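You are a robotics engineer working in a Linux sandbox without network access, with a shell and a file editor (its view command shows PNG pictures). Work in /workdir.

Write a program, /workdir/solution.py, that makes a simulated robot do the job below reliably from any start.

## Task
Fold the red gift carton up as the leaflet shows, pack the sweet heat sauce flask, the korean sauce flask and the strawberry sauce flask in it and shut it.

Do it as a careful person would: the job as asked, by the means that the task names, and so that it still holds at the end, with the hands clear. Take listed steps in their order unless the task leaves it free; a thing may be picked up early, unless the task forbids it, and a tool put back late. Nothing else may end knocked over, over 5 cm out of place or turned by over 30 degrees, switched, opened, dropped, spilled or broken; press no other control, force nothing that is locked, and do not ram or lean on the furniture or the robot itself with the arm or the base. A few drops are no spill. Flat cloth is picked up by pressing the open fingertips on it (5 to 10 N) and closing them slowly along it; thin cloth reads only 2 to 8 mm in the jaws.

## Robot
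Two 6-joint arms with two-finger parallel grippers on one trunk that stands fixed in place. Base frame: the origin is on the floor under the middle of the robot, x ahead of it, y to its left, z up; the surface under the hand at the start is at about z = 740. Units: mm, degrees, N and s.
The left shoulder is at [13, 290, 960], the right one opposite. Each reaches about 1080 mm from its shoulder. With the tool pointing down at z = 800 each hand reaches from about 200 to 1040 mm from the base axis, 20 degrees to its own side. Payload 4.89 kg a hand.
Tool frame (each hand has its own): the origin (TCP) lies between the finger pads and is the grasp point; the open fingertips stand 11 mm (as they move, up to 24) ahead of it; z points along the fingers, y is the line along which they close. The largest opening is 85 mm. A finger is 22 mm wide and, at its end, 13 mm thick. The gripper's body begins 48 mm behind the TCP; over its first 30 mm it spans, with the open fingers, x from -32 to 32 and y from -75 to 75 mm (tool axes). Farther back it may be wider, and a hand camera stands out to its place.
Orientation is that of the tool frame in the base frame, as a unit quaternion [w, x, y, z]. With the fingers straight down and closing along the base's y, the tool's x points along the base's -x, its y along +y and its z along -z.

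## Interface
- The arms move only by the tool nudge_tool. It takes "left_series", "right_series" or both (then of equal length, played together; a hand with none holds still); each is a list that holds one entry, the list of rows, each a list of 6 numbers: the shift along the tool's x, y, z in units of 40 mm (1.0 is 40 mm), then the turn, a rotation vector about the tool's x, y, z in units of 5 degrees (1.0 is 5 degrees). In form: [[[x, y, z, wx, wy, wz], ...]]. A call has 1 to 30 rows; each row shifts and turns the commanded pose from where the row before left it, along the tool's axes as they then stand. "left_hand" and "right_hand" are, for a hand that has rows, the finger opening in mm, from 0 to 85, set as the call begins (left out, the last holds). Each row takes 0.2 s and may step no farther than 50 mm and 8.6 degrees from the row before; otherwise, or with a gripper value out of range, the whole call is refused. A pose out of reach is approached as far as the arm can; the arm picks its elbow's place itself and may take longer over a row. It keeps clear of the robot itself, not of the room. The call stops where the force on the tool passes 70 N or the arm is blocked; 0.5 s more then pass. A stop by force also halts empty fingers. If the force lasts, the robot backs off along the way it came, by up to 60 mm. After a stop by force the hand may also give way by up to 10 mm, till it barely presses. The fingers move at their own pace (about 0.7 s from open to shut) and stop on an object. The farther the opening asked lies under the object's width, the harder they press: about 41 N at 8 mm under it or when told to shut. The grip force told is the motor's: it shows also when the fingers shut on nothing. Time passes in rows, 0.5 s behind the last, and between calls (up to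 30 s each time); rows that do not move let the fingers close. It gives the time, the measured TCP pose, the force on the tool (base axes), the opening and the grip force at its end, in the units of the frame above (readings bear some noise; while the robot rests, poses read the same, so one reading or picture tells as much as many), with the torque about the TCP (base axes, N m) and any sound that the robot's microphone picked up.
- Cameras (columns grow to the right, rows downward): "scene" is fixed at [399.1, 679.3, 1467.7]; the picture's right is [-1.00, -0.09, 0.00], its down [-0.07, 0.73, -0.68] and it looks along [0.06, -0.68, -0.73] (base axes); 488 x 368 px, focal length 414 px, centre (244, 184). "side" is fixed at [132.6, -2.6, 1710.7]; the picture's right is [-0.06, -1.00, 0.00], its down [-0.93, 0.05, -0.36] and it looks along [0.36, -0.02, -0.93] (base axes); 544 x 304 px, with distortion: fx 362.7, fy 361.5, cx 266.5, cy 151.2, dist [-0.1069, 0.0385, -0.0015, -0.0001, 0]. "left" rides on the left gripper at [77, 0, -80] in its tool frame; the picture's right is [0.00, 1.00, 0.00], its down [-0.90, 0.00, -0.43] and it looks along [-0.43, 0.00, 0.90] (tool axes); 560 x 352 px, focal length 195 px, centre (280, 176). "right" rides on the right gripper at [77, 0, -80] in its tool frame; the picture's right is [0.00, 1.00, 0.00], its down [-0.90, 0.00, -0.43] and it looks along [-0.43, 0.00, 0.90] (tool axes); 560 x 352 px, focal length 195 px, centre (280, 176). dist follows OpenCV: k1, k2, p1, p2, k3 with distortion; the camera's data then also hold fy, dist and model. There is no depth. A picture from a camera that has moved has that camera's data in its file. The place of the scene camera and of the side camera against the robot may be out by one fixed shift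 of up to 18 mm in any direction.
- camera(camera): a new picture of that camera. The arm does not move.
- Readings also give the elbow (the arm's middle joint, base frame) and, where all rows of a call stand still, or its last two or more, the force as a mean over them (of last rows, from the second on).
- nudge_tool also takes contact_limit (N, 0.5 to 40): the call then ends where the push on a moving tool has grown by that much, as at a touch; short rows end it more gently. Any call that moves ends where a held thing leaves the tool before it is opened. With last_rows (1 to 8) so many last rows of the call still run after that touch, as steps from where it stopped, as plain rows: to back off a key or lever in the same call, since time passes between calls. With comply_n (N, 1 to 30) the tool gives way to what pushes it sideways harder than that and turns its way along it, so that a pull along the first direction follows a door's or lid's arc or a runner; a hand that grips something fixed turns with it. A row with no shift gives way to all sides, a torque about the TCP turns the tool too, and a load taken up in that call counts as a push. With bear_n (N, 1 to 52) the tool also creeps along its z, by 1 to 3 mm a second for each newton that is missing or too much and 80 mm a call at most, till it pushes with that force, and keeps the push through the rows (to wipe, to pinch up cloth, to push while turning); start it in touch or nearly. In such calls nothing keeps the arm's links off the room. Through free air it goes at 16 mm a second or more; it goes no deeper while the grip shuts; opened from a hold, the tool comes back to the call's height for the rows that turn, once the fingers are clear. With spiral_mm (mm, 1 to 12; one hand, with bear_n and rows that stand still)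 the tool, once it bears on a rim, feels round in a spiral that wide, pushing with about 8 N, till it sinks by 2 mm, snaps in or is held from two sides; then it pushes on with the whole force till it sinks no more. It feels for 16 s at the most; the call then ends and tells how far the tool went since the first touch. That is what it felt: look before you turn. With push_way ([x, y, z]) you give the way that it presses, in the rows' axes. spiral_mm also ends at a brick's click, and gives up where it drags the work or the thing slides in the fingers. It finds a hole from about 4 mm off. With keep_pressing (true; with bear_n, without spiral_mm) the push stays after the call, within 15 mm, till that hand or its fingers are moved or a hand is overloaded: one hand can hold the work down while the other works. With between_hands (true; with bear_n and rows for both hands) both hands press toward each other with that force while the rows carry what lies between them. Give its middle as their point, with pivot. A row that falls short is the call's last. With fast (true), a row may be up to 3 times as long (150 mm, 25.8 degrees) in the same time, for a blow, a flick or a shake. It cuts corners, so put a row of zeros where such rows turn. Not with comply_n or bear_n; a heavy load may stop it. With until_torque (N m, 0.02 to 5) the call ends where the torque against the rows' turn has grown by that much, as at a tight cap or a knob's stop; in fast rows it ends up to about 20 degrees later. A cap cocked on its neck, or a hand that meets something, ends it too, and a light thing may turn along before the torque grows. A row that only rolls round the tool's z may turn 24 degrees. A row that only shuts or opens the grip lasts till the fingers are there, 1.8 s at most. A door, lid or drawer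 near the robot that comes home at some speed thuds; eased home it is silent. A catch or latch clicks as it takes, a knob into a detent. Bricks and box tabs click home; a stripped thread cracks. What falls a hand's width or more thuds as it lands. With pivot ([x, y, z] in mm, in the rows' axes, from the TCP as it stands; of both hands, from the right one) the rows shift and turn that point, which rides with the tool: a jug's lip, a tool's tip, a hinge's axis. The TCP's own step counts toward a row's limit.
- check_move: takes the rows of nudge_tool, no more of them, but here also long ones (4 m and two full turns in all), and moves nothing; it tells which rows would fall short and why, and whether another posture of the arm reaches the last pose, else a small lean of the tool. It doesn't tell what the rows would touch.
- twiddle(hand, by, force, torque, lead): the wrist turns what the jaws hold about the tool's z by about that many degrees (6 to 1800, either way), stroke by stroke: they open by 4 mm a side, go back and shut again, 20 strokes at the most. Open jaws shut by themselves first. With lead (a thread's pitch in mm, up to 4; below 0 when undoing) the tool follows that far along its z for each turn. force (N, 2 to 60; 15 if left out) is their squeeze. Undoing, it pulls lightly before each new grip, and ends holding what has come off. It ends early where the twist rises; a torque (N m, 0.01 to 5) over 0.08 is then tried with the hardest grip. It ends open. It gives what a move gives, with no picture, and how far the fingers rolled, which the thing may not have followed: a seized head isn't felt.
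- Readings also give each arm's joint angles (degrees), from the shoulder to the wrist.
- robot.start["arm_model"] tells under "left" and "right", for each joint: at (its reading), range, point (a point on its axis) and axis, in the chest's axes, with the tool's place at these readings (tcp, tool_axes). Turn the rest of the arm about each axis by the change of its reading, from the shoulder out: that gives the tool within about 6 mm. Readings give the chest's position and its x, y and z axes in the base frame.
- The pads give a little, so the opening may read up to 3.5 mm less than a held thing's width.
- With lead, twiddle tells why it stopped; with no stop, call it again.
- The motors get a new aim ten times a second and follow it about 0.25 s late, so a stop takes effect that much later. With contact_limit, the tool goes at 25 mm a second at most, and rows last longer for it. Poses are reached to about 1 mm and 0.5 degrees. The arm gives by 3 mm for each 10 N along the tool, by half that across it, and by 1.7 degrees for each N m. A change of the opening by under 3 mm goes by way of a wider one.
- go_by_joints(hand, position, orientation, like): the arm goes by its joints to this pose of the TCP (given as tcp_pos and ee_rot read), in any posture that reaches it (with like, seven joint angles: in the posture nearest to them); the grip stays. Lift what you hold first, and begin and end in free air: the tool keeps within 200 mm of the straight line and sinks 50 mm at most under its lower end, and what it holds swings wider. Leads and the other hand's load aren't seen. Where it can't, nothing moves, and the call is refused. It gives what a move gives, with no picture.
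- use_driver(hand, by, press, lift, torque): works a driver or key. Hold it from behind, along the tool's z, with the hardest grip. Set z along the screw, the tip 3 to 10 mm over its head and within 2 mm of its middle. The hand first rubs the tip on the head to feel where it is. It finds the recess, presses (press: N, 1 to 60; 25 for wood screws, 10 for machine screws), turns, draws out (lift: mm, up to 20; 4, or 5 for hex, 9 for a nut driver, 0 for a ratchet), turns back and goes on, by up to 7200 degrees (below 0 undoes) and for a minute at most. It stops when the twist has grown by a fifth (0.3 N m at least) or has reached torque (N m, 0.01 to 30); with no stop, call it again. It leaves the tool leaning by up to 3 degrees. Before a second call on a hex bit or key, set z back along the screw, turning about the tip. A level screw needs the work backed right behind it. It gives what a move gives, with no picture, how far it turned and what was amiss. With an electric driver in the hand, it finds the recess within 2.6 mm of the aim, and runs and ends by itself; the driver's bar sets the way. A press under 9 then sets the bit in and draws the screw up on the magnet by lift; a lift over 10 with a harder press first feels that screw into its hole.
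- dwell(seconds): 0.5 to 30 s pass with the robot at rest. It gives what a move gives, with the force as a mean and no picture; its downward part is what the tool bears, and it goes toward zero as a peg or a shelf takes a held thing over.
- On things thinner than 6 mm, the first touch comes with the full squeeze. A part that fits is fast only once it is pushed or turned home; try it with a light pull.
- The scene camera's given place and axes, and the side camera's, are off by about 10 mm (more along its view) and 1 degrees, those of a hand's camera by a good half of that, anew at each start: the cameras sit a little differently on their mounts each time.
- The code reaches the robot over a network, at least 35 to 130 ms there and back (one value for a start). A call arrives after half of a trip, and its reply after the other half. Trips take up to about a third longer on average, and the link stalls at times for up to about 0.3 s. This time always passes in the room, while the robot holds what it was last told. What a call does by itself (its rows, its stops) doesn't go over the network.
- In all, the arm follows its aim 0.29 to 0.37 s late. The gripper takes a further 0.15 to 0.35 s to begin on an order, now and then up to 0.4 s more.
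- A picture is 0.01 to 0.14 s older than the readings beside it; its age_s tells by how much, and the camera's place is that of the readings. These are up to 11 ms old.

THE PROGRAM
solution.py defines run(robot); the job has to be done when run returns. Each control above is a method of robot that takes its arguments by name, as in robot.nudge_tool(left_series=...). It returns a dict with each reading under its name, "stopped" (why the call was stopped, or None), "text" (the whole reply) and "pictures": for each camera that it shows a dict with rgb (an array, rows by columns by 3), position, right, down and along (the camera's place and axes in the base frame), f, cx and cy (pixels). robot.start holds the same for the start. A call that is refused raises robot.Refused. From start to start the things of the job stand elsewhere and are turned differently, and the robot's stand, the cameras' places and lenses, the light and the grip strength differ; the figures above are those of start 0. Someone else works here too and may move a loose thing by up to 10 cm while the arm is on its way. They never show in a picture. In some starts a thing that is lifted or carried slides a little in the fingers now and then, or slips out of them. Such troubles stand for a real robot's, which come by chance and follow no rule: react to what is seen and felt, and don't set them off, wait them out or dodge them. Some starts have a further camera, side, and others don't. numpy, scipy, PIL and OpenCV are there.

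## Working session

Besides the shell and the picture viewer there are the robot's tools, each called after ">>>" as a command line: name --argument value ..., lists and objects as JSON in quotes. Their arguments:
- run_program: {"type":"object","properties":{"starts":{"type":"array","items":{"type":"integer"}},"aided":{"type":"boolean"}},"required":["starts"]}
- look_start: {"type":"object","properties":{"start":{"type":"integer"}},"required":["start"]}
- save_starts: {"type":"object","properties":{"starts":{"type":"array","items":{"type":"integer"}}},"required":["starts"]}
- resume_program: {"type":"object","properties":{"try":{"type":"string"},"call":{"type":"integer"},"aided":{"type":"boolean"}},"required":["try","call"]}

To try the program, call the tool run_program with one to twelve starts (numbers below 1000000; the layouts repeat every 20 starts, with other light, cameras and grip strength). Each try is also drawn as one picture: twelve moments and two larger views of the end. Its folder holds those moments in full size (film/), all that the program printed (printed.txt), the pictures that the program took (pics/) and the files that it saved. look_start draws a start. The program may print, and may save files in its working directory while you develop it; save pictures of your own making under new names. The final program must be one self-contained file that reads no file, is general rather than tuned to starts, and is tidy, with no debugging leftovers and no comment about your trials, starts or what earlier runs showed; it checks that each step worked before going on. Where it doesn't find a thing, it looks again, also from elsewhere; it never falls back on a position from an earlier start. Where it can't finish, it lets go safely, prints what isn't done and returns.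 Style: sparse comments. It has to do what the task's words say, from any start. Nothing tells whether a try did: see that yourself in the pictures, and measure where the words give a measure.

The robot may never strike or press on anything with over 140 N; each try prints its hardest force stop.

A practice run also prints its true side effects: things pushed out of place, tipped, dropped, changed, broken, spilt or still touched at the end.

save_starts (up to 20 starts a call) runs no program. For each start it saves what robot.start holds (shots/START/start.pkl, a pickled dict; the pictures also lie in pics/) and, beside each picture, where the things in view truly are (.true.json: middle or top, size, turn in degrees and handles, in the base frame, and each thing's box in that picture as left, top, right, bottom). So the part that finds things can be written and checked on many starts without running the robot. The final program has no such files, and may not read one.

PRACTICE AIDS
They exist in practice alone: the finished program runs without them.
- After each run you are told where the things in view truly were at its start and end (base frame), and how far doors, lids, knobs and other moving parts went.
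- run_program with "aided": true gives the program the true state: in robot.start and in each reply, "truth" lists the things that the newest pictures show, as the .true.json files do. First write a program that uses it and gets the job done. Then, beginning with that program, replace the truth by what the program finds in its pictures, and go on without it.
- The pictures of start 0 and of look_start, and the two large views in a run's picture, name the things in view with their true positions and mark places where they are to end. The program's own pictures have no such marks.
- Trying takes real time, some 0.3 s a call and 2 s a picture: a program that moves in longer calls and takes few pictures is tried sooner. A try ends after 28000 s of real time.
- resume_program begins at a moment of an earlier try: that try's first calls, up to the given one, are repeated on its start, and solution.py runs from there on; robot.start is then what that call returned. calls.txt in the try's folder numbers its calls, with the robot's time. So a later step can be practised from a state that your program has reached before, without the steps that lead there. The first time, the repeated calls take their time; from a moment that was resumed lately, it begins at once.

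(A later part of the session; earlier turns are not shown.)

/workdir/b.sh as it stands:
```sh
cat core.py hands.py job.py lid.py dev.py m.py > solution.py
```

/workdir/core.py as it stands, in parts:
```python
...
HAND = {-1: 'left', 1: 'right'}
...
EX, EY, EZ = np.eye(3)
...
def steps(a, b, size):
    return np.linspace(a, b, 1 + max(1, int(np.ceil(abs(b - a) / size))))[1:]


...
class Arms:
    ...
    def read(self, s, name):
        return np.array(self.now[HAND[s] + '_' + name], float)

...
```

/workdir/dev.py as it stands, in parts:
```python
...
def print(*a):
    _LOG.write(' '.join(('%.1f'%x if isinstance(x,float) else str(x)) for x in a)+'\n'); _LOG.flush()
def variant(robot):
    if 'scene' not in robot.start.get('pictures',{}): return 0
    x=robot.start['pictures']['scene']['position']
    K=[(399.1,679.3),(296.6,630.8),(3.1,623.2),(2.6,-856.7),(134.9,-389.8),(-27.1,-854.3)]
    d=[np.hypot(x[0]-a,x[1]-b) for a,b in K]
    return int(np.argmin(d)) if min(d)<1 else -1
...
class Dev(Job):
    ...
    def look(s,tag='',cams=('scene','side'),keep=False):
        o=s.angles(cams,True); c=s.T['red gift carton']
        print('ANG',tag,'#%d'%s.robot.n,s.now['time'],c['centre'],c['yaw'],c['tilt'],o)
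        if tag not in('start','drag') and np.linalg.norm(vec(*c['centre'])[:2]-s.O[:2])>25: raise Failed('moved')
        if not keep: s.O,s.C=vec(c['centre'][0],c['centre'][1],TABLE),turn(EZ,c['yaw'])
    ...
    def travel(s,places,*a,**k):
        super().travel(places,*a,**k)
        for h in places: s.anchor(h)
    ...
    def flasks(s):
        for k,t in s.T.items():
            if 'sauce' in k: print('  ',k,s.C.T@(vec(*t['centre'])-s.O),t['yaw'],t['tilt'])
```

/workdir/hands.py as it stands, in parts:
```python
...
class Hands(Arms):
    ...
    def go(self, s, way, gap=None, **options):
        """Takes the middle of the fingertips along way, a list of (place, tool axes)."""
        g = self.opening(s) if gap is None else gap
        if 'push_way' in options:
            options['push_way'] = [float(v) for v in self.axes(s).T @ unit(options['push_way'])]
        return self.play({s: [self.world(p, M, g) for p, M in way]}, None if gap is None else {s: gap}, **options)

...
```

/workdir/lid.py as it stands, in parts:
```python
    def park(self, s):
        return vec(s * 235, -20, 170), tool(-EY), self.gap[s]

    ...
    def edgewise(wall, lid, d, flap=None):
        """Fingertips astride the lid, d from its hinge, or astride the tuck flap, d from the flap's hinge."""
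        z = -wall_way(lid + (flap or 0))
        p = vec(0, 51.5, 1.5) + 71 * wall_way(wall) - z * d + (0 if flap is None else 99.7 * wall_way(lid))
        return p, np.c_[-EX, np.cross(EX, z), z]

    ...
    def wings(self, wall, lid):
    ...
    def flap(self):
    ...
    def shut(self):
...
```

```bash
cd /workdir && cat core.py hands.py
```

```text
import re

import numpy as np
import cv2
from scipy.spatial.transform import Rotation as Rot

TABLE = 740.0
HAND = {-1: 'left', 1: 'right'}
L, R = -1, 1


def vec(*v):
    return np.array(v, float)


EX, EY, EZ = np.eye(3)


def unit(v):
    v = np.asarray(v, float)
    return v / np.linalg.norm(v)


def turn(axis, deg):
    return Rot.from_rotvec(unit(axis) * np.radians(deg)).as_matrix()


def cos(deg):
    return np.cos(np.radians(deg))


def sin(deg):
    return np.sin(np.radians(deg))


def tan(deg):
    return np.tan(np.radians(deg))


def tool(xdir, lean=(0, 0, 0)):
    """Tool axes, fingers down; lean is how far the body stands off the tips per unit of height."""
    z = -unit(EZ + np.asarray(lean, float))
    x = unit(xdir - z * (z @ xdir))
    return np.c_[x, np.cross(z, x), z]


def reach(gap):
    """How far the fingertips stand ahead of the TCP."""
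    return np.sqrt(57.5 ** 2 - (gap / 2 - 5.7) ** 2) - 33.1


def steps(a, b, size):
    return np.linspace(a, b, 1 + max(1, int(np.ceil(abs(b - a) / size))))[1:]


class Failed(Exception):
    pass


class Arms:
    def __init__(self, robot):
        self.robot = robot
        self.now = dict(robot.start)
        self.gap = {s: 85.0 for s in HAND}
        self.pressing = set()
        self.clicks = 0

    def read(self, s, name):
        return np.array(self.now[HAND[s] + '_' + name], float)

    def pose(self, s):
        w, x, y, z = self.read(s, 'ee_rot')
        return self.read(s, 'tcp_pos'), Rot.from_quat([x, y, z, w]).as_matrix()

    def force(self, s):
        return self.read(s, 'mean force' if HAND[s] + '_mean force' in self.now else 'force')

    def take(self, reply):
        self.now = {k: v for k, v in self.now.items() if 'mean force' not in k}
        self.now.update(reply)
        self.clicks += 'click' in reply['text']
        return reply

    def aim(self, s):
        """The pose that the arm is told to hold: the measured one, less what it gives under load."""
        p, M = self.pose(s)
        return p - M @ (M.T @ self.force(s) * vec(.15, .15, .3)), M

    @staticmethod
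    def split(p0, M0, way, step, astep):
        out = []
        for p1, M1 in way:
            w = Rot.from_matrix(M0.T @ M1).as_rotvec()
            n = int(max(1, np.ceil(np.linalg.norm(p1 - p0) / step), np.ceil(np.degrees(np.linalg.norm(w)) / astep)))
            out += [(p0 + (p1 - p0) * i / n, M0 @ Rot.from_rotvec(w * i / n).as_matrix()) for i in range(1, n + 1)]
            p0, M0 = p1, M1
        return out

    @staticmethod
    def rows(p0, M0, poses):
        out = []
        for p, M in poses:
            w = np.degrees(Rot.from_matrix(M0.T @ M).as_rotvec())
            out.append([float(v) for v in np.r_[M0.T @ (p - p0) / 40, w / 5]])
            p0, M0 = p, M
        return out

    def play(self, ways, gaps=None, step=42, astep=7.5, wait=0, still=0, loaded=False, **options):
        """Takes each hand of ways through its TCP poses, with rows at rest before (wait) and after (still)."""
        loaded = loaded or 'bear_n' in options
        at = {s: self.pose(s) if loaded else self.aim(s) for s in ways}
        poses = {s: [at[s]] * wait + self.split(*at[s], ways[s] or [at[s]], step, astep) for s in ways}
        n = max(map(len, poses.values())) + still
        poses = {s: (poses[s] + poses[s][-1:] * n)[:n] for s in ways}
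        self.gap.update(gaps or {})
        done = calls = 0
        while done < n:
            size = int(np.ceil((n - done) / np.ceil((n - done) / 24)))
            args = dict(options)
            for s in ways:
                origin = at[s] if loaded else self.aim(s)
                part = poses[s][done:done + size]
                args[HAND[s] + '_series'] = [self.rows(*origin, self.split(*origin, part[:1], 49, 8.5) + part[1:])]
                at[s] = part[-1]
                if not calls and s in (gaps or {}):
                    args[HAND[s] + '_hand'] = float(gaps[s])
            series = [v[0] for k, v in args.items() if k.endswith('_series')]
            for rows in series:
                rows += [[0.0] * 6] * (max(map(len, series)) - len(rows))
            reply = self.take(self.robot.nudge_tool(**args))
            calls += 1
            if 'out of reach' in reply['text']:
                raise Failed('a hand cannot reach its place')
            if 'left the tool' in (reply['stopped'] or '') and calls < 12:
                row = re.search(r'row (\d+)', reply['stopped'])
                done += min(size - 1, max(0, int(row.group(1)) - 2)) if row else 0
                at = {s: self.pose(s) for s in ways}
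            elif reply['stopped']:
                break
            else:
                done += size
        return reply


def wall_way(deg):
    return vec(0, cos(deg), sin(deg))


class Hands(Arms):
    """Works in the carton's frame: origin under the middle of the floor, x to the right, y toward the lid."""
    O, C = np.zeros(3), np.eye(3)

    def show(self, *a):
        pass

    anchor = show

    def world(self, tip, M, gap):
        return self.O + self.C @ (tip - M[:, 2] * reach(gap)), self.C @ M

    def axes(self, s):
        return self.C.T @ self.pose(s)[1]

    def opening(self, s):
        return float(self.read(s, 'finger_gap'))

    def tip(self, s):
        p, M = self.pose(s)
        return self.C.T @ (p + M[:, 2] * reach(self.opening(s)) - self.O)

    def felt(self, s):
        return self.C.T @ self.force(s)

    def go(self, s, way, gap=None, **options):
        """Takes the middle of the fingertips along way, a list of (place, tool axes)."""
        g = self.opening(s) if gap is None else gap
        if 'push_way' in options:
            options['push_way'] = [float(v) for v in self.axes(s).T @ unit(options['push_way'])]
        return self.play({s: [self.world(p, M, g) for p, M in way]}, None if gap is None else {s: gap}, **options)

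    def shift(self, s, d, **options):
        return self.go(s, [(self.tip(s) + d, self.axes(s))], **options)

    def grip(self, s, gap, rows=3):
        self.play({s: []}, {s: gap}, still=rows)
        return self.opening(s)

    def route(self, s, tip, M, gap, height):
        """TCP poses up to height, over to the place and down to it; the wrist rolls by way of its middle."""
        def parts(A):
            lean = Rot.align_vectors([A[:, 2]], [-EZ])[0]
            x = lean.inv().apply(A[:, 0])
            least = 50 if s == R else -10
            return np.r_[lean.as_rotvec(), (np.degrees(np.arctan2(x[1], x[0])) - least) % 360 + least]
        (p0, M0), (p1, M1) = self.pose(s), self.world(tip, M, gap)
        a, b = (np.r_[p[:2], max(p[2], TABLE + height + 20)] for p in (p0, p1))
        u, v = parts(M0), parts(M1)
        n = max(np.linalg.norm(b - a) / 44, np.hypot(v[3] - u[3], np.degrees(np.linalg.norm(v[:3] - u[:3]))) / 7, 1)
        way = [(a, M0)] if a[2] > p0[2] + 1 else []
        for t in steps(0, 1, 1 / n):
            w = u + (v - u) * t
            way.append((a + (b - a) * t, Rot.from_rotvec(w[:3]).as_matrix() @ tool(vec(cos(w[3]), sin(w[3]), 0))))
        return way + ([(p1, M1)] if b[2] > p1[2] + 1 else [])

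    def travel(self, places, height=110, late=None):
        """Takes each hand of places, {hand: (tips, axes, opening)}, there through free air."""
        for s in self.pressing & set(places):
            self.lift(s)
        ways = {s: self.route(s, *place, height) for s, place in places.items()}
        if late:
            ways[late] = [self.pose(late)] * 5 + ways[late]
        if self.play(ways, {s: place[2] for s, place in places.items()}, step=46, astep=8)['stopped']:
            raise Failed('a hand met something on its way')

    def hold_down(self, s, force=40):
        tip, M = self.tip(s), self.axes(s)
        tip[2] = 4 + 11 * abs(M[2, 0])
        for _ in range(3):
            self.go(s, [(tip, M)])
            if not self.go(s, [], still=10, bear_n=force, keep_pressing=True, push_way=-EZ)['stopped'] and self.felt(s)[2] > 15:
                self.pressing.add(s)
                return
            force *= 0.85
        raise Failed('a hand cannot hold the carton down')

    def lift(self, s):
        self.pressing.discard(s)
        self.go(s, [(self.tip(s) + EZ * 14, self.axes(s))], self.gap[s] and self.gap[s] + 5, loaded=True)

    @staticmethod
    def behind(hinge, u, n, length, r, M, half=13):
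        """The middle of a fingertip that bears, r from its hinge, on a panel that runs along u and faces n."""
        corners = np.array([M @ vec(x, y, 0) for x in (-11, 11) for y in (-half, half)])
        depth = corners @ n
        w = np.exp((depth.min() - depth) / 2)
        corner = w @ corners / w.sum()
        up = -M[:, 2]
        clear = max(0, -(length - r) * (up @ n) / (up @ u)) if up @ u > 0.3 else 0
        return hinge + u * (r - corner @ u) + n * (1.5 + clear - depth.min())

    def raise_edge(self, s, edge, out, lengths, M, half):
        """Presses the shut fingers on a flat panel's cut end and swings it up by friction."""
        push = 13
        start = edge + out * (half + 6)
        way = lambda deg: out * cos(deg) + EZ * sin(deg)
        parts = (0, 0.6, 1.3, 2, 3, 4, 5.5, 7, 9, 11, 13, 15, 17, 20), np.arange(20, 45, 3), np.arange(44, 60, 3)
        for _ in range(3):
            self.go(s, [(start + EZ * 4, M)])
            self.go(s, [(start - EZ * 6, M)], contact_limit=3, step=1.5)
            for _ in range(5):
                self.go(s, [], still=4, bear_n=push, push_way=-out)
                if self.felt(s) @ out > 4:
                    break
            self.show('edge', s)
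            for part, length in zip(parts, lengths):
                p, A = self.tip(s) - length * way(part[0]), self.axes(s)
                along = way((part[0] + part[-1]) / 2)
                self.go(s, [(p + length * way(t), A) for t in part[1:]], wait=3 * (part[0] == 0), bear_n=push, push_way=-along)
                self.check('rise %d' % part[-1], s)
                slipped = part[0] == 0 and self.felt(s) @ along < 4
                if slipped:
                    break
            self.go(s, [(self.tip(s) + out * 6 + EZ * 4, M), (start + out * 8 + EZ * self.tip(s)[2], M)])
            if not slipped:
                return
        raise Failed('an edge does not come up')
```

```bash
cd /workdir && cat job.py
```

```text
class Job(Hands):
    def drag(self, x, y, yaw):
        """Slides the blank by pressing on it with both hands."""
        O, yaw0 = self.O, np.degrees(np.arctan2(self.C[1, 0], self.C[0, 0]))
        spot = vec(125, 0, 0) if yaw0 + yaw < -125 else vec(100, -85, 0)
        M = tool(-EX)
        self.travel({s: (s * spot + EZ * 15, self.C.T @ M, 0) for s in HAND})
        self.play({s: [self.world(s * spot + EZ * 4.5, self.C.T @ M, 0)] for s in HAND})
        self.play({s: [] for s in HAND}, still=5, bear_n=15)
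        held = {s: self.C.T @ (self.pose(s)[0] - O) for s in HAND}
        far = np.linalg.norm(vec(x, y, TABLE) - O) + abs(yaw - yaw0) * 2.2
        ways = {s: [] for s in HAND}
        for t in steps(0, 1, 5 / far):
            self.O, self.C = O + (vec(x, y, TABLE) - O) * t, turn(EZ, yaw0 + (yaw - yaw0) * t)
            for s in HAND:
                ways[s].append((self.O + self.C @ held[s], self.pose(s)[1]))
        self.play(ways, loaded=True)
        self.show('dragged', L), self.show('dragged', R)
        self.play({s: [(self.pose(s)[0] + EZ * 40, M)] for s in HAND}, loaded=True)

    @staticmethod
    def over(s, x, gap, lean, y=0):
        return vec(s * x, y, 20), tool(s * EX, s * EX * tan(lean)), gap

    def hold_side(self, s, height=130):
        tip, M, gap = self.over(s, 141, 64, 30)
        self.travel({s: (tip, M, min(gap, self.gap[s]))}, height)
        if self.gap[s] < gap:
            self.go(s, [(tip, M)], gap, still=2)
        self.hold_down(s, 45)

    def front_wall(self):
        x = -30
        M = tool(-EY, EY * tan(1))
        self.travel({L: self.over(L, 42, 60, 40, 10)})
        self.travel({R: (vec(x, -139.5, 15), M, 0)})
        self.hold_down(L, 42)
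        self.raise_edge(R, vec(x, -122.5, 0), -EY, (71, 69, 69), M, 11)
        self.hold_side(L, 10)

        def at(deg):
            A = tool(-EY, vec(0.2, -np.interp(deg, (60, 120, 170), (0.45, 0.15, 0.1)), 0))
            hinge = vec(-28, -51.5, 1.5)
            return self.behind(hinge, vec(0, -cos(deg), sin(deg)), vec(0, -sin(deg), -cos(deg)), 71, 56, A), A

        p, A = at(22)
        self.go(R, [(p - EY * 20 + EZ * 30, A), (p - EY * 20, A)] + [at(t) for t in steps(22, 126, 8)])
        self.check('126', R)
        M = tool(-EY, EX * 0.2)

        def on_edge(deg):
            return vec(-34, -51.5 - 71 * cos(deg), 5.5 + 71 * sin(deg)), M

        self.go(R, [on_edge(t) for t in (133, 138, 143, 148, 153)], step=8)
        self.go(R, [], still=16, bear_n=self.hard, push_way=-EZ)
        self.check('pressed', R)
        self.go(R, [on_edge(t) for t in (150, 143, 138, 133)], step=8)
        self.go(R, [at(t) for t in steps(126, 78, 7)])
        self.shift(R, -EY * 15)
        self.check('free', R)

    def back_wall(self):
        M = tool(-EY, -EY * tan(1))
        self.travel({R: self.over(R, 10, 0, 25, 10), L: (vec(0, 304, 15), M, 0)})
        self.hold_down(R, 45)
        self.raise_edge(L, vec(0, 287, 0), EY, (64.5, 62, 62), M, 11)
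        root = vec(0, 51.5, 1.5)

        def axes(deg):
            return tool(-EX, EY * tan(90 - deg))

        def at(wall, lid, d=92):
            return root + 71 * wall_way(wall) + d * wall_way(lid), axes(lid)

        def sweep(*stations):
            way = []
            for a, b in zip(stations, stations[1:]):
                a, b = vec(*a), vec(*b)
                way += [at(*(a + (b - a) * t)) for t in steps(0, 1, 6 / abs(b - a).max())]
            return way

        M = axes(70)
        self.travel({L: (vec(0, 261.5, 19) - M[:, 2] * 35, M, 50), R: self.over(R, 141, 0, 30)}, 60)
        self.hold_side(R, 10)
        self.check('flap', L)
        self.go(L, [(vec(0, 261.5, 19), M), (vec(0, 235.2, 37.2), M)], step=12)
        self.grip(L, 0)
        self.check('pinch', L)
        def by_flap(chain, flap, r=29):
            return root + 170.7 * wall_way(chain) + r * wall_way(flap), axes(flap)

        self.go(L, [by_flap(t, np.interp(t, (50, 112, 130), (70, 112, 114))) for t in steps(2, 130, 6)])
        self.check('up', L)
        self.go(L, [by_flap(t, np.interp(t, (64, 112, 130), (83, 112, 114))) for t in steps(130, 64, 6)])
        self.check('down', L)
        self.go(L, [by_flap(64, 83, -5)], 26, wait=3, step=12)
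        self.check('slid', L)
        self.anchor(L)
        self.go(L, [at(63, 66)], 0, still=3)
        self.check('deep', L)
        self.go(L, sweep((63, 66), (66, 66), (72, 45), (90, 50)))
        self.check('flipped', L)
        self.go(L, sweep((90, 50), (125, 70), (153, 84)))
        self.check('153', L, ('left', 'right'))
        self.go(L, [], still=16, bear_n=52)
        self.check('pressed', L, ('left', 'right'))
        self.go(L, sweep((160, 84), (135, 66), (85, 50)))
        self.check('back', L)
        p, M = at(85, 56, 182)
        self.go(L, [at(85, 50, 110), (p, M), (p - EX * 100, M)], 40, wait=2, step=30)

    @staticmethod
    def fork(s, f, deg, lean=8, r=33, off=0, out=0, slant=0):
        """Fingertips astride the ear of side s on the back (f = 1) or front (f = -1) wall, which leans outward."""
        up, inward = vec(0, f * sin(lean), cos(lean)), vec(0, -f * cos(lean), sin(lean))
        u, v = (s * EX * cos(a) + inward * sin(a) for a in (deg, max(deg, -15)))
        z = -up * cos(slant) - v * sin(slant)
        x = f * (v * cos(slant) - up * sin(slant))
        h = 43 - 7 * min(slant / 30, 1)
        return vec(80 * s, 51.5 * f, 1.5) + u * r + up * h - inward * off - z * out, np.c_[x, np.cross(z, x), z]

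    def ears(self, s):
        """Swings both ears of a side in between the loosely shut fingers."""
        for f in (1, -1):
            def at(deg, **more):
                slant = np.interp(deg, (10, 80), (46, 0)) if f > 0 else 0
                p, M = self.fork(s, f, deg, np.interp(deg, (100, 150), (8, 4)), np.interp(deg, (10, 80, 105, 135), (28, 32, 32, 41)), slant=slant, **more)
                return p, turn(EX, np.interp(deg, (90, 135), (0, 16)) * (f > 0)) @ M

            if f > 0:
                self.travel({s: (*at(0, off=18, out=55), 56)}, 150)
                self.go(s, [at(0, off=18)], step=20)
                self.go(s, [at(0, off=2)], 30, step=8)
                first = 0
            else:
                self.travel({s: (*at(-36, out=40), 50)}, 85)
                self.go(s, [at(-36), at(-15)], step=20)
                first = -15
            self.go(s, [at(first)], 6, still=2)
            self.check('fork', s)
            self.go(s, [at(t) for t in steps(first, 154, 7)])
            self.check('154', s)
            self.go(s, [at(t) for t in steps(154, 86, 7)] + [at(86, out=20), at(86, out=42)], 10)
            self.check('free', s)

    def seat(self, s, f, force):
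        """Stands a wall upright by pressing its ear down on the floor."""
        self.travel({s: (*self.fork(s, f, 80, 12, 30, out=40), 26)}, 150 if f < 0 else 85)
        self.go(s, [self.fork(s, f, 80, 12, 30)], step=20)
        self.grip(s, 0, 2)
        self.check('ear', s)
        self.go(s, [self.fork(s, f, 86, 0, 30)], step=6, astep=4)
        self.go(s, [], still=7, bear_n=force, keep_pressing=True, push_way=-EZ)
        self.check('seated', s)

    def leave(self, s, gap, up=45):
        self.go(s, [(self.tip(s) + EZ * 3, self.axes(s)), (self.tip(s) + EZ * up, self.axes(s))], gap, wait=3, step=22)

    def under(self, s, root, top, lean, gap, r=45):
        """Where the outer finger bears on the inner wall, with the outer wall and the fold above it at these angles."""
        out = s * EX
        u = lambda deg: out * cos(deg) + EZ * sin(deg)
        A = tool(-EY, out * tan(lean))
        hinge = out * 83.3 + EZ * 1.5 + 70.8 * u(root) + 7 * u(root + top / 4)
        p = self.behind(hinge, u(root + top), u(root + top - 90), 68, r, A, 6.5 if gap else 13)
        return p + (u(-lean) * (gap / 2 + 6.5) if gap else 0), A

    def swing(self, s, gap, *stations):
        way = []
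        for a, b in zip(stations, stations[1:]):
            a, b = vec(*a), vec(*b)
            way += [self.under(s, *(a + (b - a) * t), gap) for t in steps(0, 1, 7 / abs(b - a).max())]
        self.go(s, way, step=18)
        self.check(str(b), s)

    @staticmethod
    def floor(s):
        return vec(s * 30, 0, 20), tool(-EY, s * EX * 0.25), 0

    def outer_wall(self, s):
        out = s * EX
        M = tool(out, -out * tan(1))
        self.travel({-s: self.floor(-s), s: (out * 246.5 + EZ * 15, M, 28)}, 100 if s == L else 150, -s)
        self.hold_down(-s, 45)
        self.raise_edge(s, out * 229.5, out, (75, 67, 66), M, 11)
        p, A = self.under(s, 0, 22, 35, 0)
        p[2] = max(p[2], 11)
        self.travel({s: (p + out * 25, A, 0)}, 60)
        self.go(s, [(p, A)], step=15)
        self.swing(s, 0, (0, 22, 35), (14, 48, 35), (44, 58, 22), (86, 60, 26), (44, 30, 22))
        self.shift(s, out * 25 + EZ * 10)

    def roll(self, s):
        out = s * EX
        p, A = self.under(s, 40, 26, 22, 66)
        self.travel({s: (p + out * 24, A, 24)}, 150)
        self.go(s, [(p + out * 24, A)], 66, still=1)
        self.swing(s, 66, (40, 27, 22), (40, 26, 22), (55, 56, 22), (86, 68, 26))
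        self.swing(s, 66, (86, 68, 26), (90, 92, 20))
        self.go(s, [(out * 63 + EZ * 60, tool(-EY, out * tan(16)))], 48, step=6)
        self.check('narrow', s)
        M = tool(-EY)
        self.go(s, [(out * 62 + EZ * 36, M)], step=6)
        self.check('down', s)
        for gap in (36, 24, 16):
            self.go(s, [(out * (87 - gap / 2) + EZ * 34, M)], gap, still=1)
        self.check('gap 16', s)
        M = tool(-EY, -EY * tan(25))
        self.go(s, [(out * 79.5 + EZ * 24 + EY * 22, M)], step=6)
        self.check('lean', s)

    def bear(self, s, gap, force):
        for _ in range(3):
            self.go(s, [], gap, still=6, bear_n=force, keep_pressing=True, push_way=-EZ)
            if self.felt(s)[2] > 0.7 * force or self.clicks:
                break
        self.check('pressed %d %d' % (gap, force), s)

    def latch(self, s, forces=(20, 28, 14, 35)):
        """Bears on the fold with the palm while the fingers sweep the tab over its slot."""
        self.clicks = 0
        for force in forces:
            for gap, f in ((17, force), (6, force), (12.5, 48)):
                self.bear(s, gap, f)
                if self.clicks:
                    return True
            self.go(s, [(self.tip(s) + EZ * 4, self.axes(s))], 17, wait=1, still=1, loaded=True)
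            self.check('again', s)
            if self.clicks:
                return True
        return False

    def unpress(self, s):
        self.go(s, [(self.tip(s) + EZ * 6, self.axes(s))], 36, wait=3, still=1)
        self.check('open', s)
        self.go(s, [(s * EX * 76 + EZ * 100 - EY * 12, self.axes(s))], step=20)
        self.check('clear', s)
```

```bash
cd /workdir && cat lid.py
```

```text
    def park(self, s):
        return vec(s * 235, -20, 170), tool(-EY), self.gap[s]

    def pack(self, p, axis, level):
        M = tool(axis * np.sign(axis[0]))
        self.travel({R: (vec(*p[:2], 60), M, 70)}, 130)
        self.go(R, [(vec(*p[:2], 16.5), M)], step=20)
        self.grip(R, 0)
        self.show('gripped', R)
        M = tool(EX)
        self.play({R: self.route(R, vec(0, 3, 100), M, 50, 120)}, still=3, step=40)
        self.show('carried', R)
        self.go(R, [(vec(0, 3, 62), M)], step=20)
        self.go(R, [(vec(0, 3, max(32, 9 + 17 * level)), M)], step=5, contact_limit=3)
        self.show('down', R)
        self.go(R, [(self.tip(R) + EZ * 2, M), (vec(0, 3, 110), M)], 57, wait=3, step=30)

    @staticmethod
    def edgewise(wall, lid, d, flap=None):
        """Fingertips astride the lid, d from its hinge, or astride the tuck flap, d from the flap's hinge."""
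        z = -wall_way(lid + (flap or 0))
        p = vec(0, 51.5, 1.5) + 71 * wall_way(wall) - z * d + (0 if flap is None else 99.7 * wall_way(lid))
        return p, np.c_[-EX, np.cross(EX, z), z]

    def take_lid(self, s, wall, lid):
        p, M = self.edgewise(wall, lid, 112)
        self.travel({s: (p + s * EX * 125, M, 54)}, 165)
        self.go(s, [(p, M), self.edgewise(wall, lid, 95)], step=25)
        self.go(s, [self.edgewise(wall, lid, 93)], 0, still=2)
        self.check('lid taken', s)

    def wing(self, s):
        hinge = vec(72 * s, 53, 128)

        def at(deg):
            M = tool(s * EX, vec(s, np.interp(deg, (70, 150), (0, -0.85)), 0))
            return self.behind(hinge, s * EX * cos(deg) - EY * sin(deg), s * EX * sin(deg) + EY * cos(deg), 62, 42, M), M

        p, M = at(-16)
        self.travel({s: (p + s * EX * 50, M, 0)}, 160)
        self.go(s, [(p, M)] + [at(t) for t in steps(-16, 160, 9)], step=25)
        self.check('wing 160', s)
        self.go(s, [at(t) for t in steps(160, 179, 5)], contact_limit=4)
        self.check('wing flat', s)
        p, M = at(80)
        self.go(s, [at(t) for t in steps(170, 80, 8)] + [(p + s * EX * 70, M)], step=30)
        self.check('wing free', s)

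    def wings(self, wall, lid):
        self.take_lid(L, wall, lid)
        way = [(np.interp(t, (lid, 90), (wall, 89)), t) for t in steps(lid, 122, 7)] + [(89, t) for t in steps(122, 90, 7)]
        self.go(L, [self.edgewise(*a, 93) for a in way])
        self.check('lid up', L)
        self.wing(R)
        p, M = self.edgewise(89, 90, 112)
        self.go(L, [(p, M), (p - EX * 250, M)], 40, wait=3)
        self.check('let go', L)
        self.take_lid(R, 89, 90)
        self.wing(L)

    def flap(self):
        self.go(R, [self.edgewise(89, 90, 24, 0)], 22, wait=2, step=16)
        self.grip(R, 0, 2)
        self.go(R, [self.edgewise(88, np.interp(t, (0, 50), (90, 62)), 24, t) for t in steps(0, 114, 7)])
        self.check('flap', R)
        self.go(R, [self.edgewise(88, np.interp(t, (62, 114), (95, 62)), 24, t) for t in steps(114, 62, 7)])
        self.go(R, [self.edgewise(88, 95, 95, 62)], 30, wait=2, step=25)
        self.check('flap free', R)

    def shut(self):
        hinge = vec(0, 52, 72.5)

        def on_lid(lid):
            M = tool(-EX, vec(-0.35, np.interp(lid, (90, 160), (0.55, 0.15)), 0))
            return self.behind(hinge - EX * 22, wall_way(lid), wall_way(lid - 90), 100, 72, M), M

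        def on_flap(lid, flap):
            M = tool(-EX, vec(0.35, -0.8, 0))
            r = np.interp(lid, (132, 153), (38, 24))
            return self.behind(hinge + EX * 22 + 99.7 * wall_way(lid), wall_way(lid + flap), wall_way(lid + flap - 90), 64.5, r, M), M

        p, M = on_flap(128, 50)
        self.go(R, [(self.tip(R) - EY * 45 + EZ * 20, self.axes(R)), (p - EY * 25 + EZ * 45, M)], 0)
        p, M = on_lid(74)
        self.go(L, [(vec(-200, 60, 170), self.axes(L)), (vec(-140, 115, 160), M), (p + EY * 10, M)])
        self.go(L, [on_lid(t) for t in steps(74, 128, 6)])
        self.check('wings in', L, ('left', 'right'))
        way = [(np.interp(t, (50, 120), (128, 132)), t) for t in steps(45, 120, 8)]
        for part in (way, [(t, np.interp(t, (142, 153), (120, 116))) for t in steps(132, 153, 3)]):
            self.play({L: [self.world(*on_lid(a), 0) for a, _ in part], R: [self.world(*on_flap(*a), 0) for a in part]}, step=60)
            self.check('flap in', R, ('left', 'right'))
        self.shift(R, vec(40, -70, 40))
        self.check('off', R)
        self.go(L, [on_lid(t) for t in steps(153, 177, 4)])
        self.go(L, [], still=6, bear_n=12, push_way=-EZ)
        self.check('shut', L, ('left', 'right'))
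        self.go(L, [(self.tip(L) + EZ * 25, self.axes(L))], step=5, loaded=True)
        self.check('lifted', L, ('left', 'right'))
```

```bash
cd /workdir && python3 dry.py 'wings(66.5,24);flap();shut()' '[(510,230,-88)]' | tail -30; cat runs/036_start0/log.txt | tail -30
```

```text
(510, 230, -88)
  wings(66.5 reach -26 l@0,200,120  arms 38 knuck-knuck@-36,24,142
  flap()     wrist 40 rbox-fore@0,-63,218
  shut()     wrist 35 rbox-fore@0,-109,238
ANG start #3 424.9 [516.0, 221.0, 741.0] -86.0 0 fw=83 lbe=89 lfe=89 liw=94 low=90 lwt=86 rbe=89 rfe=89 riw=92 row=90 rwt=87
   anchor 1.9 [0. 0. 0.]
   anchor 1.9 [ 0.   0.1 -0.1]
gripped r [498.2  17.1  12.4] F [ 0. -0. -0.] g 50.0 439.9
carried r [ 1.6  3.7 98.7] F [-0.  0. -1.] g 50.0 447.7
down r [-0.4  3.3 31.4] F [-0.5 -0.8  0. ] g 50.0 450.8
packed r [  0.    4.6 108.2] F [-0.2 -0.9  0. ] g 57.5 | 0 0 -86  bw=66
   sweet heat sauce flask [-1.8  3.1 11. ] 93.0 0
   korean sauce flask [472.  -59.1  12. ] 72.0 0
   strawberry sauce flask [ 446.5 -137.5   12. ] 78.0 0
gripped r [472.6 -59.2  14.4] F [ 0.1 -0.1  0.1] g 49.9 461.4
carried r [ -0.3   2.3 101.1] F [-0.2  0.1 -0.7] g 49.9 468.8
down r [-1.5  2.9 31.9] F [-0.7 -0.6 -0.4] g 49.9 472.0
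packed r [  4.6   2.1 108.7] F [ 0.1  0.2 -0.2] g 57.2 | 0 0 -86  
   sweet heat sauce flask [-1.8  3.1 11. ] 93.0 0
   korean sauce flask [-1.8  3.1 28. ] 94.0 0
   strawberry sauce flask [ 446.5 -137.5   12. ] 78.0 0
gripped r [ 446.5 -136.8   12.8] F [ 0.  -0.   0.2] g 50.2 482.6
carried r [  0.1   2.5 100.5] F [-0.1  0.1 -0.7] g 50.2 490.0
down r [ 0.1  4.7 52.7] F [-0.4  0.4  0.6] g 50.2 492.8
packed r [  1.    3.6 112. ] F [-0.9 -0.1 -0.4] g 57.2 | 0 0 -86  
   sweet heat sauce flask [-1.8  3.1 11. ] 93.0 0
   korean sauce flask [-1.8  3.1 28. ] 94.0 0
   strawberry sauce flask [ 0.3  5.  45. ] 94.0 0
ANG packed #41 499.9 [516.0, 221.0, 741.0] -86.0 0 lfe=89 liw=94 low=90 lwt=86 rbe=89 rfe=89 riw=92 row=90 rwt=87
```

```bash
cd /workdir && python3 - <<'E'
import re
s=open('lid.py').read()
s=s.replace("""        p, M = self.edgewise(wall, lid, 112)
        self.travel({s: (p + s * EX * 125, M, 54)}, 165)
        self.go(s, [(p, M), self.edgewise(wall, lid, 95)], step=25)
        self.go(s, [self.edgewise(wall, lid, 93)], 0, still=2)
""","""        M = self.edgewise(wall, max(lid, 38), 0)[1]
        p, q = (self.edgewise(wall, lid, d)[0] for d in (112, 95))
        self.travel({s: (p + s * EX * 125, M, 60)}, 165)
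        self.go(s, [(p, M), (q, M)], step=25)
        self.go(s, [(self.edgewise(wall, lid, 93)[0], M)], 0, still=2)
""")
s=s.replace("""for t in steps(lid, 122, 7)] + [(89, t)""","""for t in steps(max(lid, 38), 122, 7)] + [(89, t)""")
open('lid.py','w').write(s)
E
cat > m.py <<'E'

def run(robot):
  b=Dev(robot); v=variant(robot)
  try:
    b.wings(66.5,24); b.look('wings')
    b.flap(); b.look('flap')
    b.shut(); b.travel({s:b.park(s) for s in HAND},150); b.look('shut'); b.flasks()
  except Failed as e: print('FAILED',e)
E
./b.sh; python3 dry.py 'wings(66.5,24);flap();shut()' '[(516,221,-86)]' | tail -30
```

```text
(516, 221, -86)
  wings(66.5 reach 17 l@0,197,123  arms 38 knuck-knuck@36,24,142
  flap()     wrist 44 rbox-fore@0,-63,218
  shut()     wrist 39 rbox-fore@0,-109,238
```

>>> resume_program --try "036_start0" --call 326 --aided true

```text
start 0: the program ran to its end; ended at 505 s after 4 calls; force stops 0; side effects: none; picture: runs/037_start0/film.png
truly, at the start (base frame, mm): red gift carton middle [472.0, 132.0, 741.0], turned -77.0 degrees; sweet heat sauce flask middle [569.0, -274.0, 752.0], turned 79.0 degrees; red gift carton inside top [476.0, 133.0, 743.0], turned -77.0 degrees; korean sauce flask middle [490.0, -254.0, 752.0], turned 72.0 degrees; strawberry sauce flask middle [410.0, -234.0, 752.0], turned 78.0 degrees; gift carton leaflet middle [803.0, -158.0, 873.0], turned -85.0 degrees; red gift carton right back ear middle [578.0, 52.0, 741.0], turned to 0.0 degrees (shut 90.0, open 0.0); red gift carton back wall middle [557.0, 152.0, 741.0], turned to -0.0 degrees (shut 90.0, open 0.0); red gift carton right outer wall middle [499.0, 16.0, 741.0], turned to 0.0 degrees (shut 90.0, open 0.0); red gift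 carton right lid wing middle [661.0, 76.0, 741.0], turned to 0.0 degrees (shut 90.0, open 0.0); red gift carton lid middle [640.0, 171.0, 741.0], turned to -0.0 degrees (shut 90.0, open 0.0); cream flask tray middle [489.0, -257.0, 747.0], turned 76.0 degrees; red gift carton right wall top middle [507.0, -21.0, 741.0], turned to -0.0 degrees (shut 90.0, open 0.0); red gift carton left back ear middle [532.0, 252.0, 741.0], turned to 0.0 degrees (shut 90.0, open 0.0); red gift carton right inner wall middle [516.0, -58.0, 741.0], turned to -0.0 degrees (shut 90.0, open 0.0); red gift carton right front ear middle [412.0, 13.0, 741.0], turned to -0.0 degrees (shut 90.0, open 0.0)
truly, at the end (base frame, mm): red gift carton middle [516.0, 221.0, 741.0], turned -86.0 degrees; sweet heat sauce flask middle [519.0, 222.0, 751.0], turned 93.0 degrees; red gift carton inside top [520.0, 221.0, 743.0], turned -86.0 degrees; korean sauce flask middle [519.0, 224.0, 768.0], turned 94.0 degrees; strawberry sauce flask middle [522.0, 222.0, 785.0], turned 94.0 degrees; red gift carton left lid wing middle [634.0, 327.0, 827.0], turned to 0.6 degrees (shut 90.0, open 0.0); red gift carton tuck flap middle [715.0, 234.0, 861.0], turned to 1.3 degrees (shut 90.0, open 0.0); red gift carton lid middle [641.0, 229.0, 827.0], turned to -42.4 degrees (shut 90.0, open 0.0); red gift carton right wall top middle [521.0, 140.0, 813.0], turned to 87.0 degrees (shut 90.0, open 0.0); red gift carton left back ear middle [554.0, 304.0, 782.0], turned to 89.3 degrees (shut 90.0, open 0.0); red gift carton right outer wall middle [521.0, 137.0, 777.0], turned to 89.5 degrees (shut 90.0, open 0.0); red gift carton right front ear middle [488.0, 138.0, 778.0], turned to 89.4 degrees (shut 90.0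, open 0.0); red gift carton right inner wall middle [521.0, 144.0, 778.0], turned to 92.4 degrees (shut 90.0, open 0.0); red gift carton left wall top middle [510.0, 301.0, 813.0], turned to 85.9 degrees (shut 90.0, open 0.0); red gift carton right lid wing middle [647.0, 131.0, 827.0], turned to 0.0 degrees (shut 90.0, open 0.0); red gift carton right back ear middle [565.0, 143.0, 782.0], turned to 89.2 degrees (shut 90.0, open 0.0)
truly, parts that move: red gift carton right back ear turns from 90 (shut) to 0 (open) degrees: 0 at the start, 0 to 89.2 on the way, 89.2 at the end; red gift carton back wall turns from 90 (shut) to 0 (open) degrees: -0 at the start, -0 to 66.5 on the way, 66.5 at the end; red gift carton right outer wall turns from 90 (shut) to 0 (open) degrees: 0 at the start, 0 to 89.5 on the way, 89.5 at the end; red gift carton right lid wing turns from 90 (shut) to 0 (open) degrees: 0 at the start, 0 to 0 on the way, 0 at the end; red gift carton lid turns from 90 (shut) to 0 (open) degrees: -0 at the start, -42.4 to -0 on the way, -42.4 at the end; red gift carton right wall top turns from 90 (shut) to 0 (open) degrees: -0 at the start, -0 to 87 on the way, 87 at the end; red gift carton left back ear turns from 90 (shut) to 0 (open) degrees: 0 at the start, 0 to 89.3 on the way, 89.3 at the end; red gift carton right inner wall turns from 90 (shut) to 0 (open) degrees: -0 at the start, -0 to 92.4 on the way, 92.4 at the end
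```

```bash
cd /workdir && cat runs/037_start0/log.txt | tail -30; cat runs/037_start0/printed.txt; tail -6 runs/037_start0/calls.txt
```

```text
ANG start #3 500.0 [516.0, 221.0, 741.0] -86.0 0 lfe=89 liw=94 low=90 lwt=86 rbe=89 rfe=89 riw=92 row=90 rwt=87
   STOP stopped in row 17 (left hand): the arm was blocked (hand on something outside); the commanded pose is now the measured one
FAILED a hand met something on its way
325 498.7 s camera
326 498.8 s camera
327 500.0 s dwell
328 500.1 s camera
329 500.2 s camera
330 505.0 s nudge_tool
```

View /workdir/runs/037_start0/film.png

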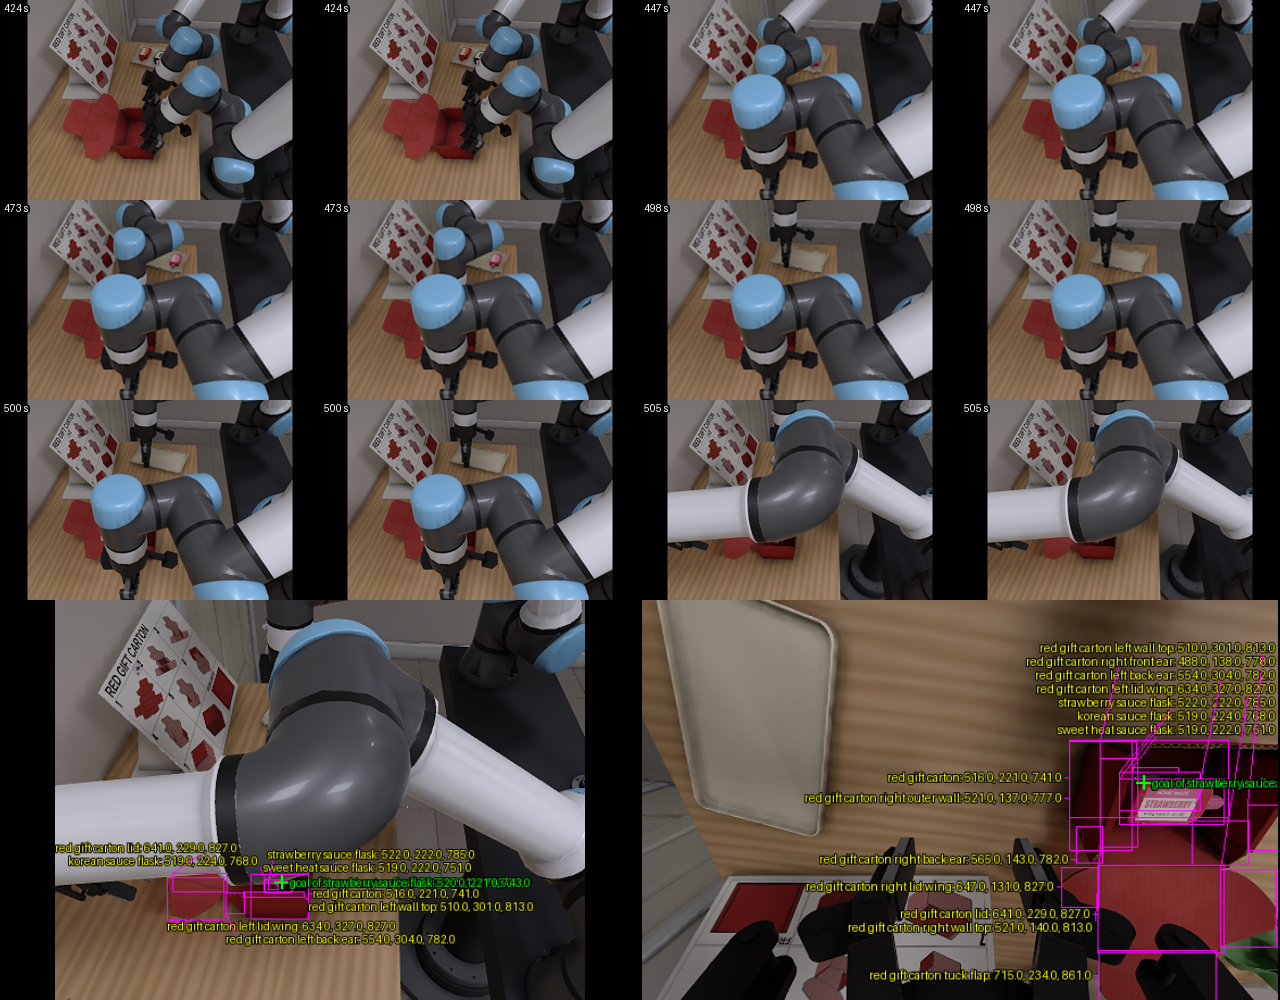

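```bash
cd /workdir && ls runs/037_start0/film runs/037_start0/pics | head -40; cat dry.py; cat kin.py
```

```text
runs/037_start0/film:
00_424s.png
01_424s.png
02_447s.png
03_447s.png
04_473s.png
05_473s.png
06_498s.png
07_498s.png
08_500s.png
09_500s.png
10_505s.png
11_505s.png

runs/037_start0/pics:
373_left.json
373_left.png
375_scene.json
375_scene.png
376_side.json
376_side.png
import numpy as np,sys,kin
exec(''.join(open(f).read() for f in('core.py','hands.py','job.py','lid.py')))
class Dry(Job):
    def __init__(s,x,y,yaw):
        s.O,s.C=vec(x,y,TABLE),turn(EZ,yaw); s.gap={L:85.,R:85.}; s.f=np.zeros(3); s.now={}; s.pressing=set()
        s.P={h:(vec(x,y-h*170,900),tool(-EX)) for h in HAND}; s.K={h:kin.ik(h,*s.P[h]) for h in HAND}; s.reset()
    hard,presses=45,((0,15),)
    def reset(s): s.w={}
    def pose(s,h): return s.P[h]
    def opening(s,h): return s.gap[h]
    def force(s,h): return s.f
    def check(s,*a,**k): pass
    def play(s,ways,gaps=None,step=42,astep=7.5,wait=0,still=0,loaded=False,**o):
        s.gap.update(gaps or {})
        ps={h:s.split(*s.P[h],ways[h] or [s.P[h]],42,7.5) for h in ways}; n=max(map(len,ps.values()))
        if 'push_way' in o: s.f=-s.P[list(ways)[0]][1]@vec(*o['push_way'])*o['bear_n']
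        for i in range(n):
            for h in ways:
                s.P[h]=ps[h][min(i,len(ps[h])-1)]; old=s.K[h]['q']; k=s.K[h]=kin.ik(h,*s.P[h]); t=HAND[h][0]
                at=s.C.T@(s.P[h][0]-s.O)
                s.note('reach',817-k['D'],t,at); s.note('own',kin.own(k)[0],t+kin.own(k)[1],at); s.note('low',kin.low(k)[0],t+kin.low(k)[1],at)
                s.note('wrist',kin.wrist(k)[0],t+kin.wrist(k)[1],at); s.note('q7',175-abs(k['q'][5]),t,at); s.note('sing',90-abs(k['q'][4]-90),t,at); s.note('near',k['h'],t,at)
                s.note('q4',164-k['q'][2],t,at); s.note('jump',-abs(k['q']-old).max(),t,at)
            s.note('arms',*kin.apart(s.K[L],s.K[R]),at)
        return dict(stopped=None,text='')
    def note(s,k,v,t,at):
        if k not in s.w or v<s.w[k][0]: s.w[k]=(v,t,at)
    def report(s,tag,all=False):
        lim=dict(reach=25,own=72,wrist=45,low=10,q7=10,sing=18,near=200,q4=5,arms=40,jump=-25)
        print('  %-10s'%tag,'  '.join('%s %d %s@%d,%d,%d'%(k,v,t,*at) for k,(v,t,at) in s.w.items() if all or v<lim[k])); s.reset()
if __name__=='__main__':
    steps_=sys.argv[1].split(';')
    for P in eval(sys.argv[2]):
        print(P); b=Dry(*P)
        for st in steps_: eval('b.'+st); b.report(st[:10])
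import numpy as np
def ik(s,p,M):
    """joint angles and capsules of arm s for a TCP pose"""
    m=np.array([1,s,1.]); B=np.array([60,-420,959.8])
    p=p*m; z=M[:,2]*m; x=M[:,0]*m; y=M[:,1]*m
    W=p-242*z-B; h=np.hypot(*W[:2])
    q1=np.arctan2(W[1],W[0])-np.arcsin(min(1,132/h))
    r=np.array([np.cos(q1),np.sin(q1),0]); t=np.array([-r[1],r[0],0]); e=np.array([0,0,1.])
    d=-np.cross(t,z); q6=np.degrees(np.arccos(z@t)); d/=np.linalg.norm(d)
    w2=W-100*d; w1=w2-127*t; a,b=w1@r,w1[2]; D=np.hypot(a,b)
    c=(D*D-425**2-392**2)/(2*425*392); q4=np.arccos(np.clip(c,-1,1))
    q2=np.arctan2(a,b)-np.arctan2(392*np.sin(q4),425+392*np.cos(q4))
    el=425*(np.sin(q2)*r+np.cos(q2)*e)
    q5=np.degrees(q2+q4-np.arctan2(-d[2],d@r)); q7=np.degrees(np.arctan2(np.cross(-d,x)@z,-d@x))
    T=p-B
    C=dict(base=(-200*e,20*e,62),sh=(38*t,158*t,60),upper=(138*t,138*t+el,50),elbow=(el+27*t,el+147*t,55),fore=(el+6*t,w1,38),
      w1=(w1-20*t,w1+120*t,40),w2=(w2-10*d,w2+110*d,40),w3=(W-20*z,W+90*z,40),body=(T-140*z,T-85*z,40),
      knuck=(T-55*z-38*y,T-55*z+38*y,22),cam=(T-96*z+78*x,T-96*z+78*x,24),box=(T-98*z-35*x,T-98*z-35*x,22))
    C={k:((u+B)*m,(v+B)*m,rr) for k,(u,v,rr) in C.items()}
    return dict(q=np.r_[np.degrees([q1,q2,q4]),q5,q6,q7],D=D,h=h,C=C)
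def seg(a,b,c,d):
    u,v,w=b-a,d-c,a-c; A,Bb,Cc,D,E=u@u+1e-9,u@v,v@v+1e-9,u@w,v@w
    s=np.clip((Bb*E-Cc*D)/(A*Cc-Bb*Bb+1e-9),0,1); t=np.clip((Bb*s+E)/Cc,0,1); s=np.clip((Bb*t-D)/A,0,1)
    return np.linalg.norm(w+s*u-t*v)
FAR=('fore','w1','w2','w3','body','knuck','cam','box')
def apart(A,B):
    return min((seg(*A['C'][i][:2],*B['C'][j][:2])-A['C'][i][2]-B['C'][j][2],i+'-'+j) for i in FAR+('elbow',) for j in FAR+('elbow',))
def own(A):
    return min((seg(*A['C'][i][:2],*A['C'][j][:2])-A['C'][i][2]-A['C'][j][2],i+'-'+j) for i in FAR[1:] for j in('base','sh','upper'))
def wrist(A):
    return min((seg(*A['C'][i][:2],*A['C']['fore'][:2])-A['C'][i][2]-38,i+'-fore') for i in FAR[3:])
def low(A):
    return min((min(A['C'][i][0][2],A['C'][i][1][2])-A['C'][i][2]-740,i) for i in FAR)
```

```bash
cd /workdir && python3 - <<'E'
from PIL import Image
a=Image.open('runs/037_start0/pics/376_side.png'); b=Image.open('runs/037_start0/pics/373_left.png'); c=Image.open('start0/pics/000_side.png'); d=Image.open('start0/pics/000_left.png')
W=Image.new('RGB',(1120,660))
W.paste(a,(0,0)); W.paste(b,(560,0)); W.paste(c,(0,310)); W.paste(d,(560,352)); W.save('v/a.png')
E
cat runs/037_start0/calls.txt | tail -3; ls runs/037_start0
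```

```text
328 500.1 s camera
329 500.2 s camera
330 505.0 s nudge_tool
calls.txt
film
film.png
log.txt
pics
printed.txt
solution.py
```

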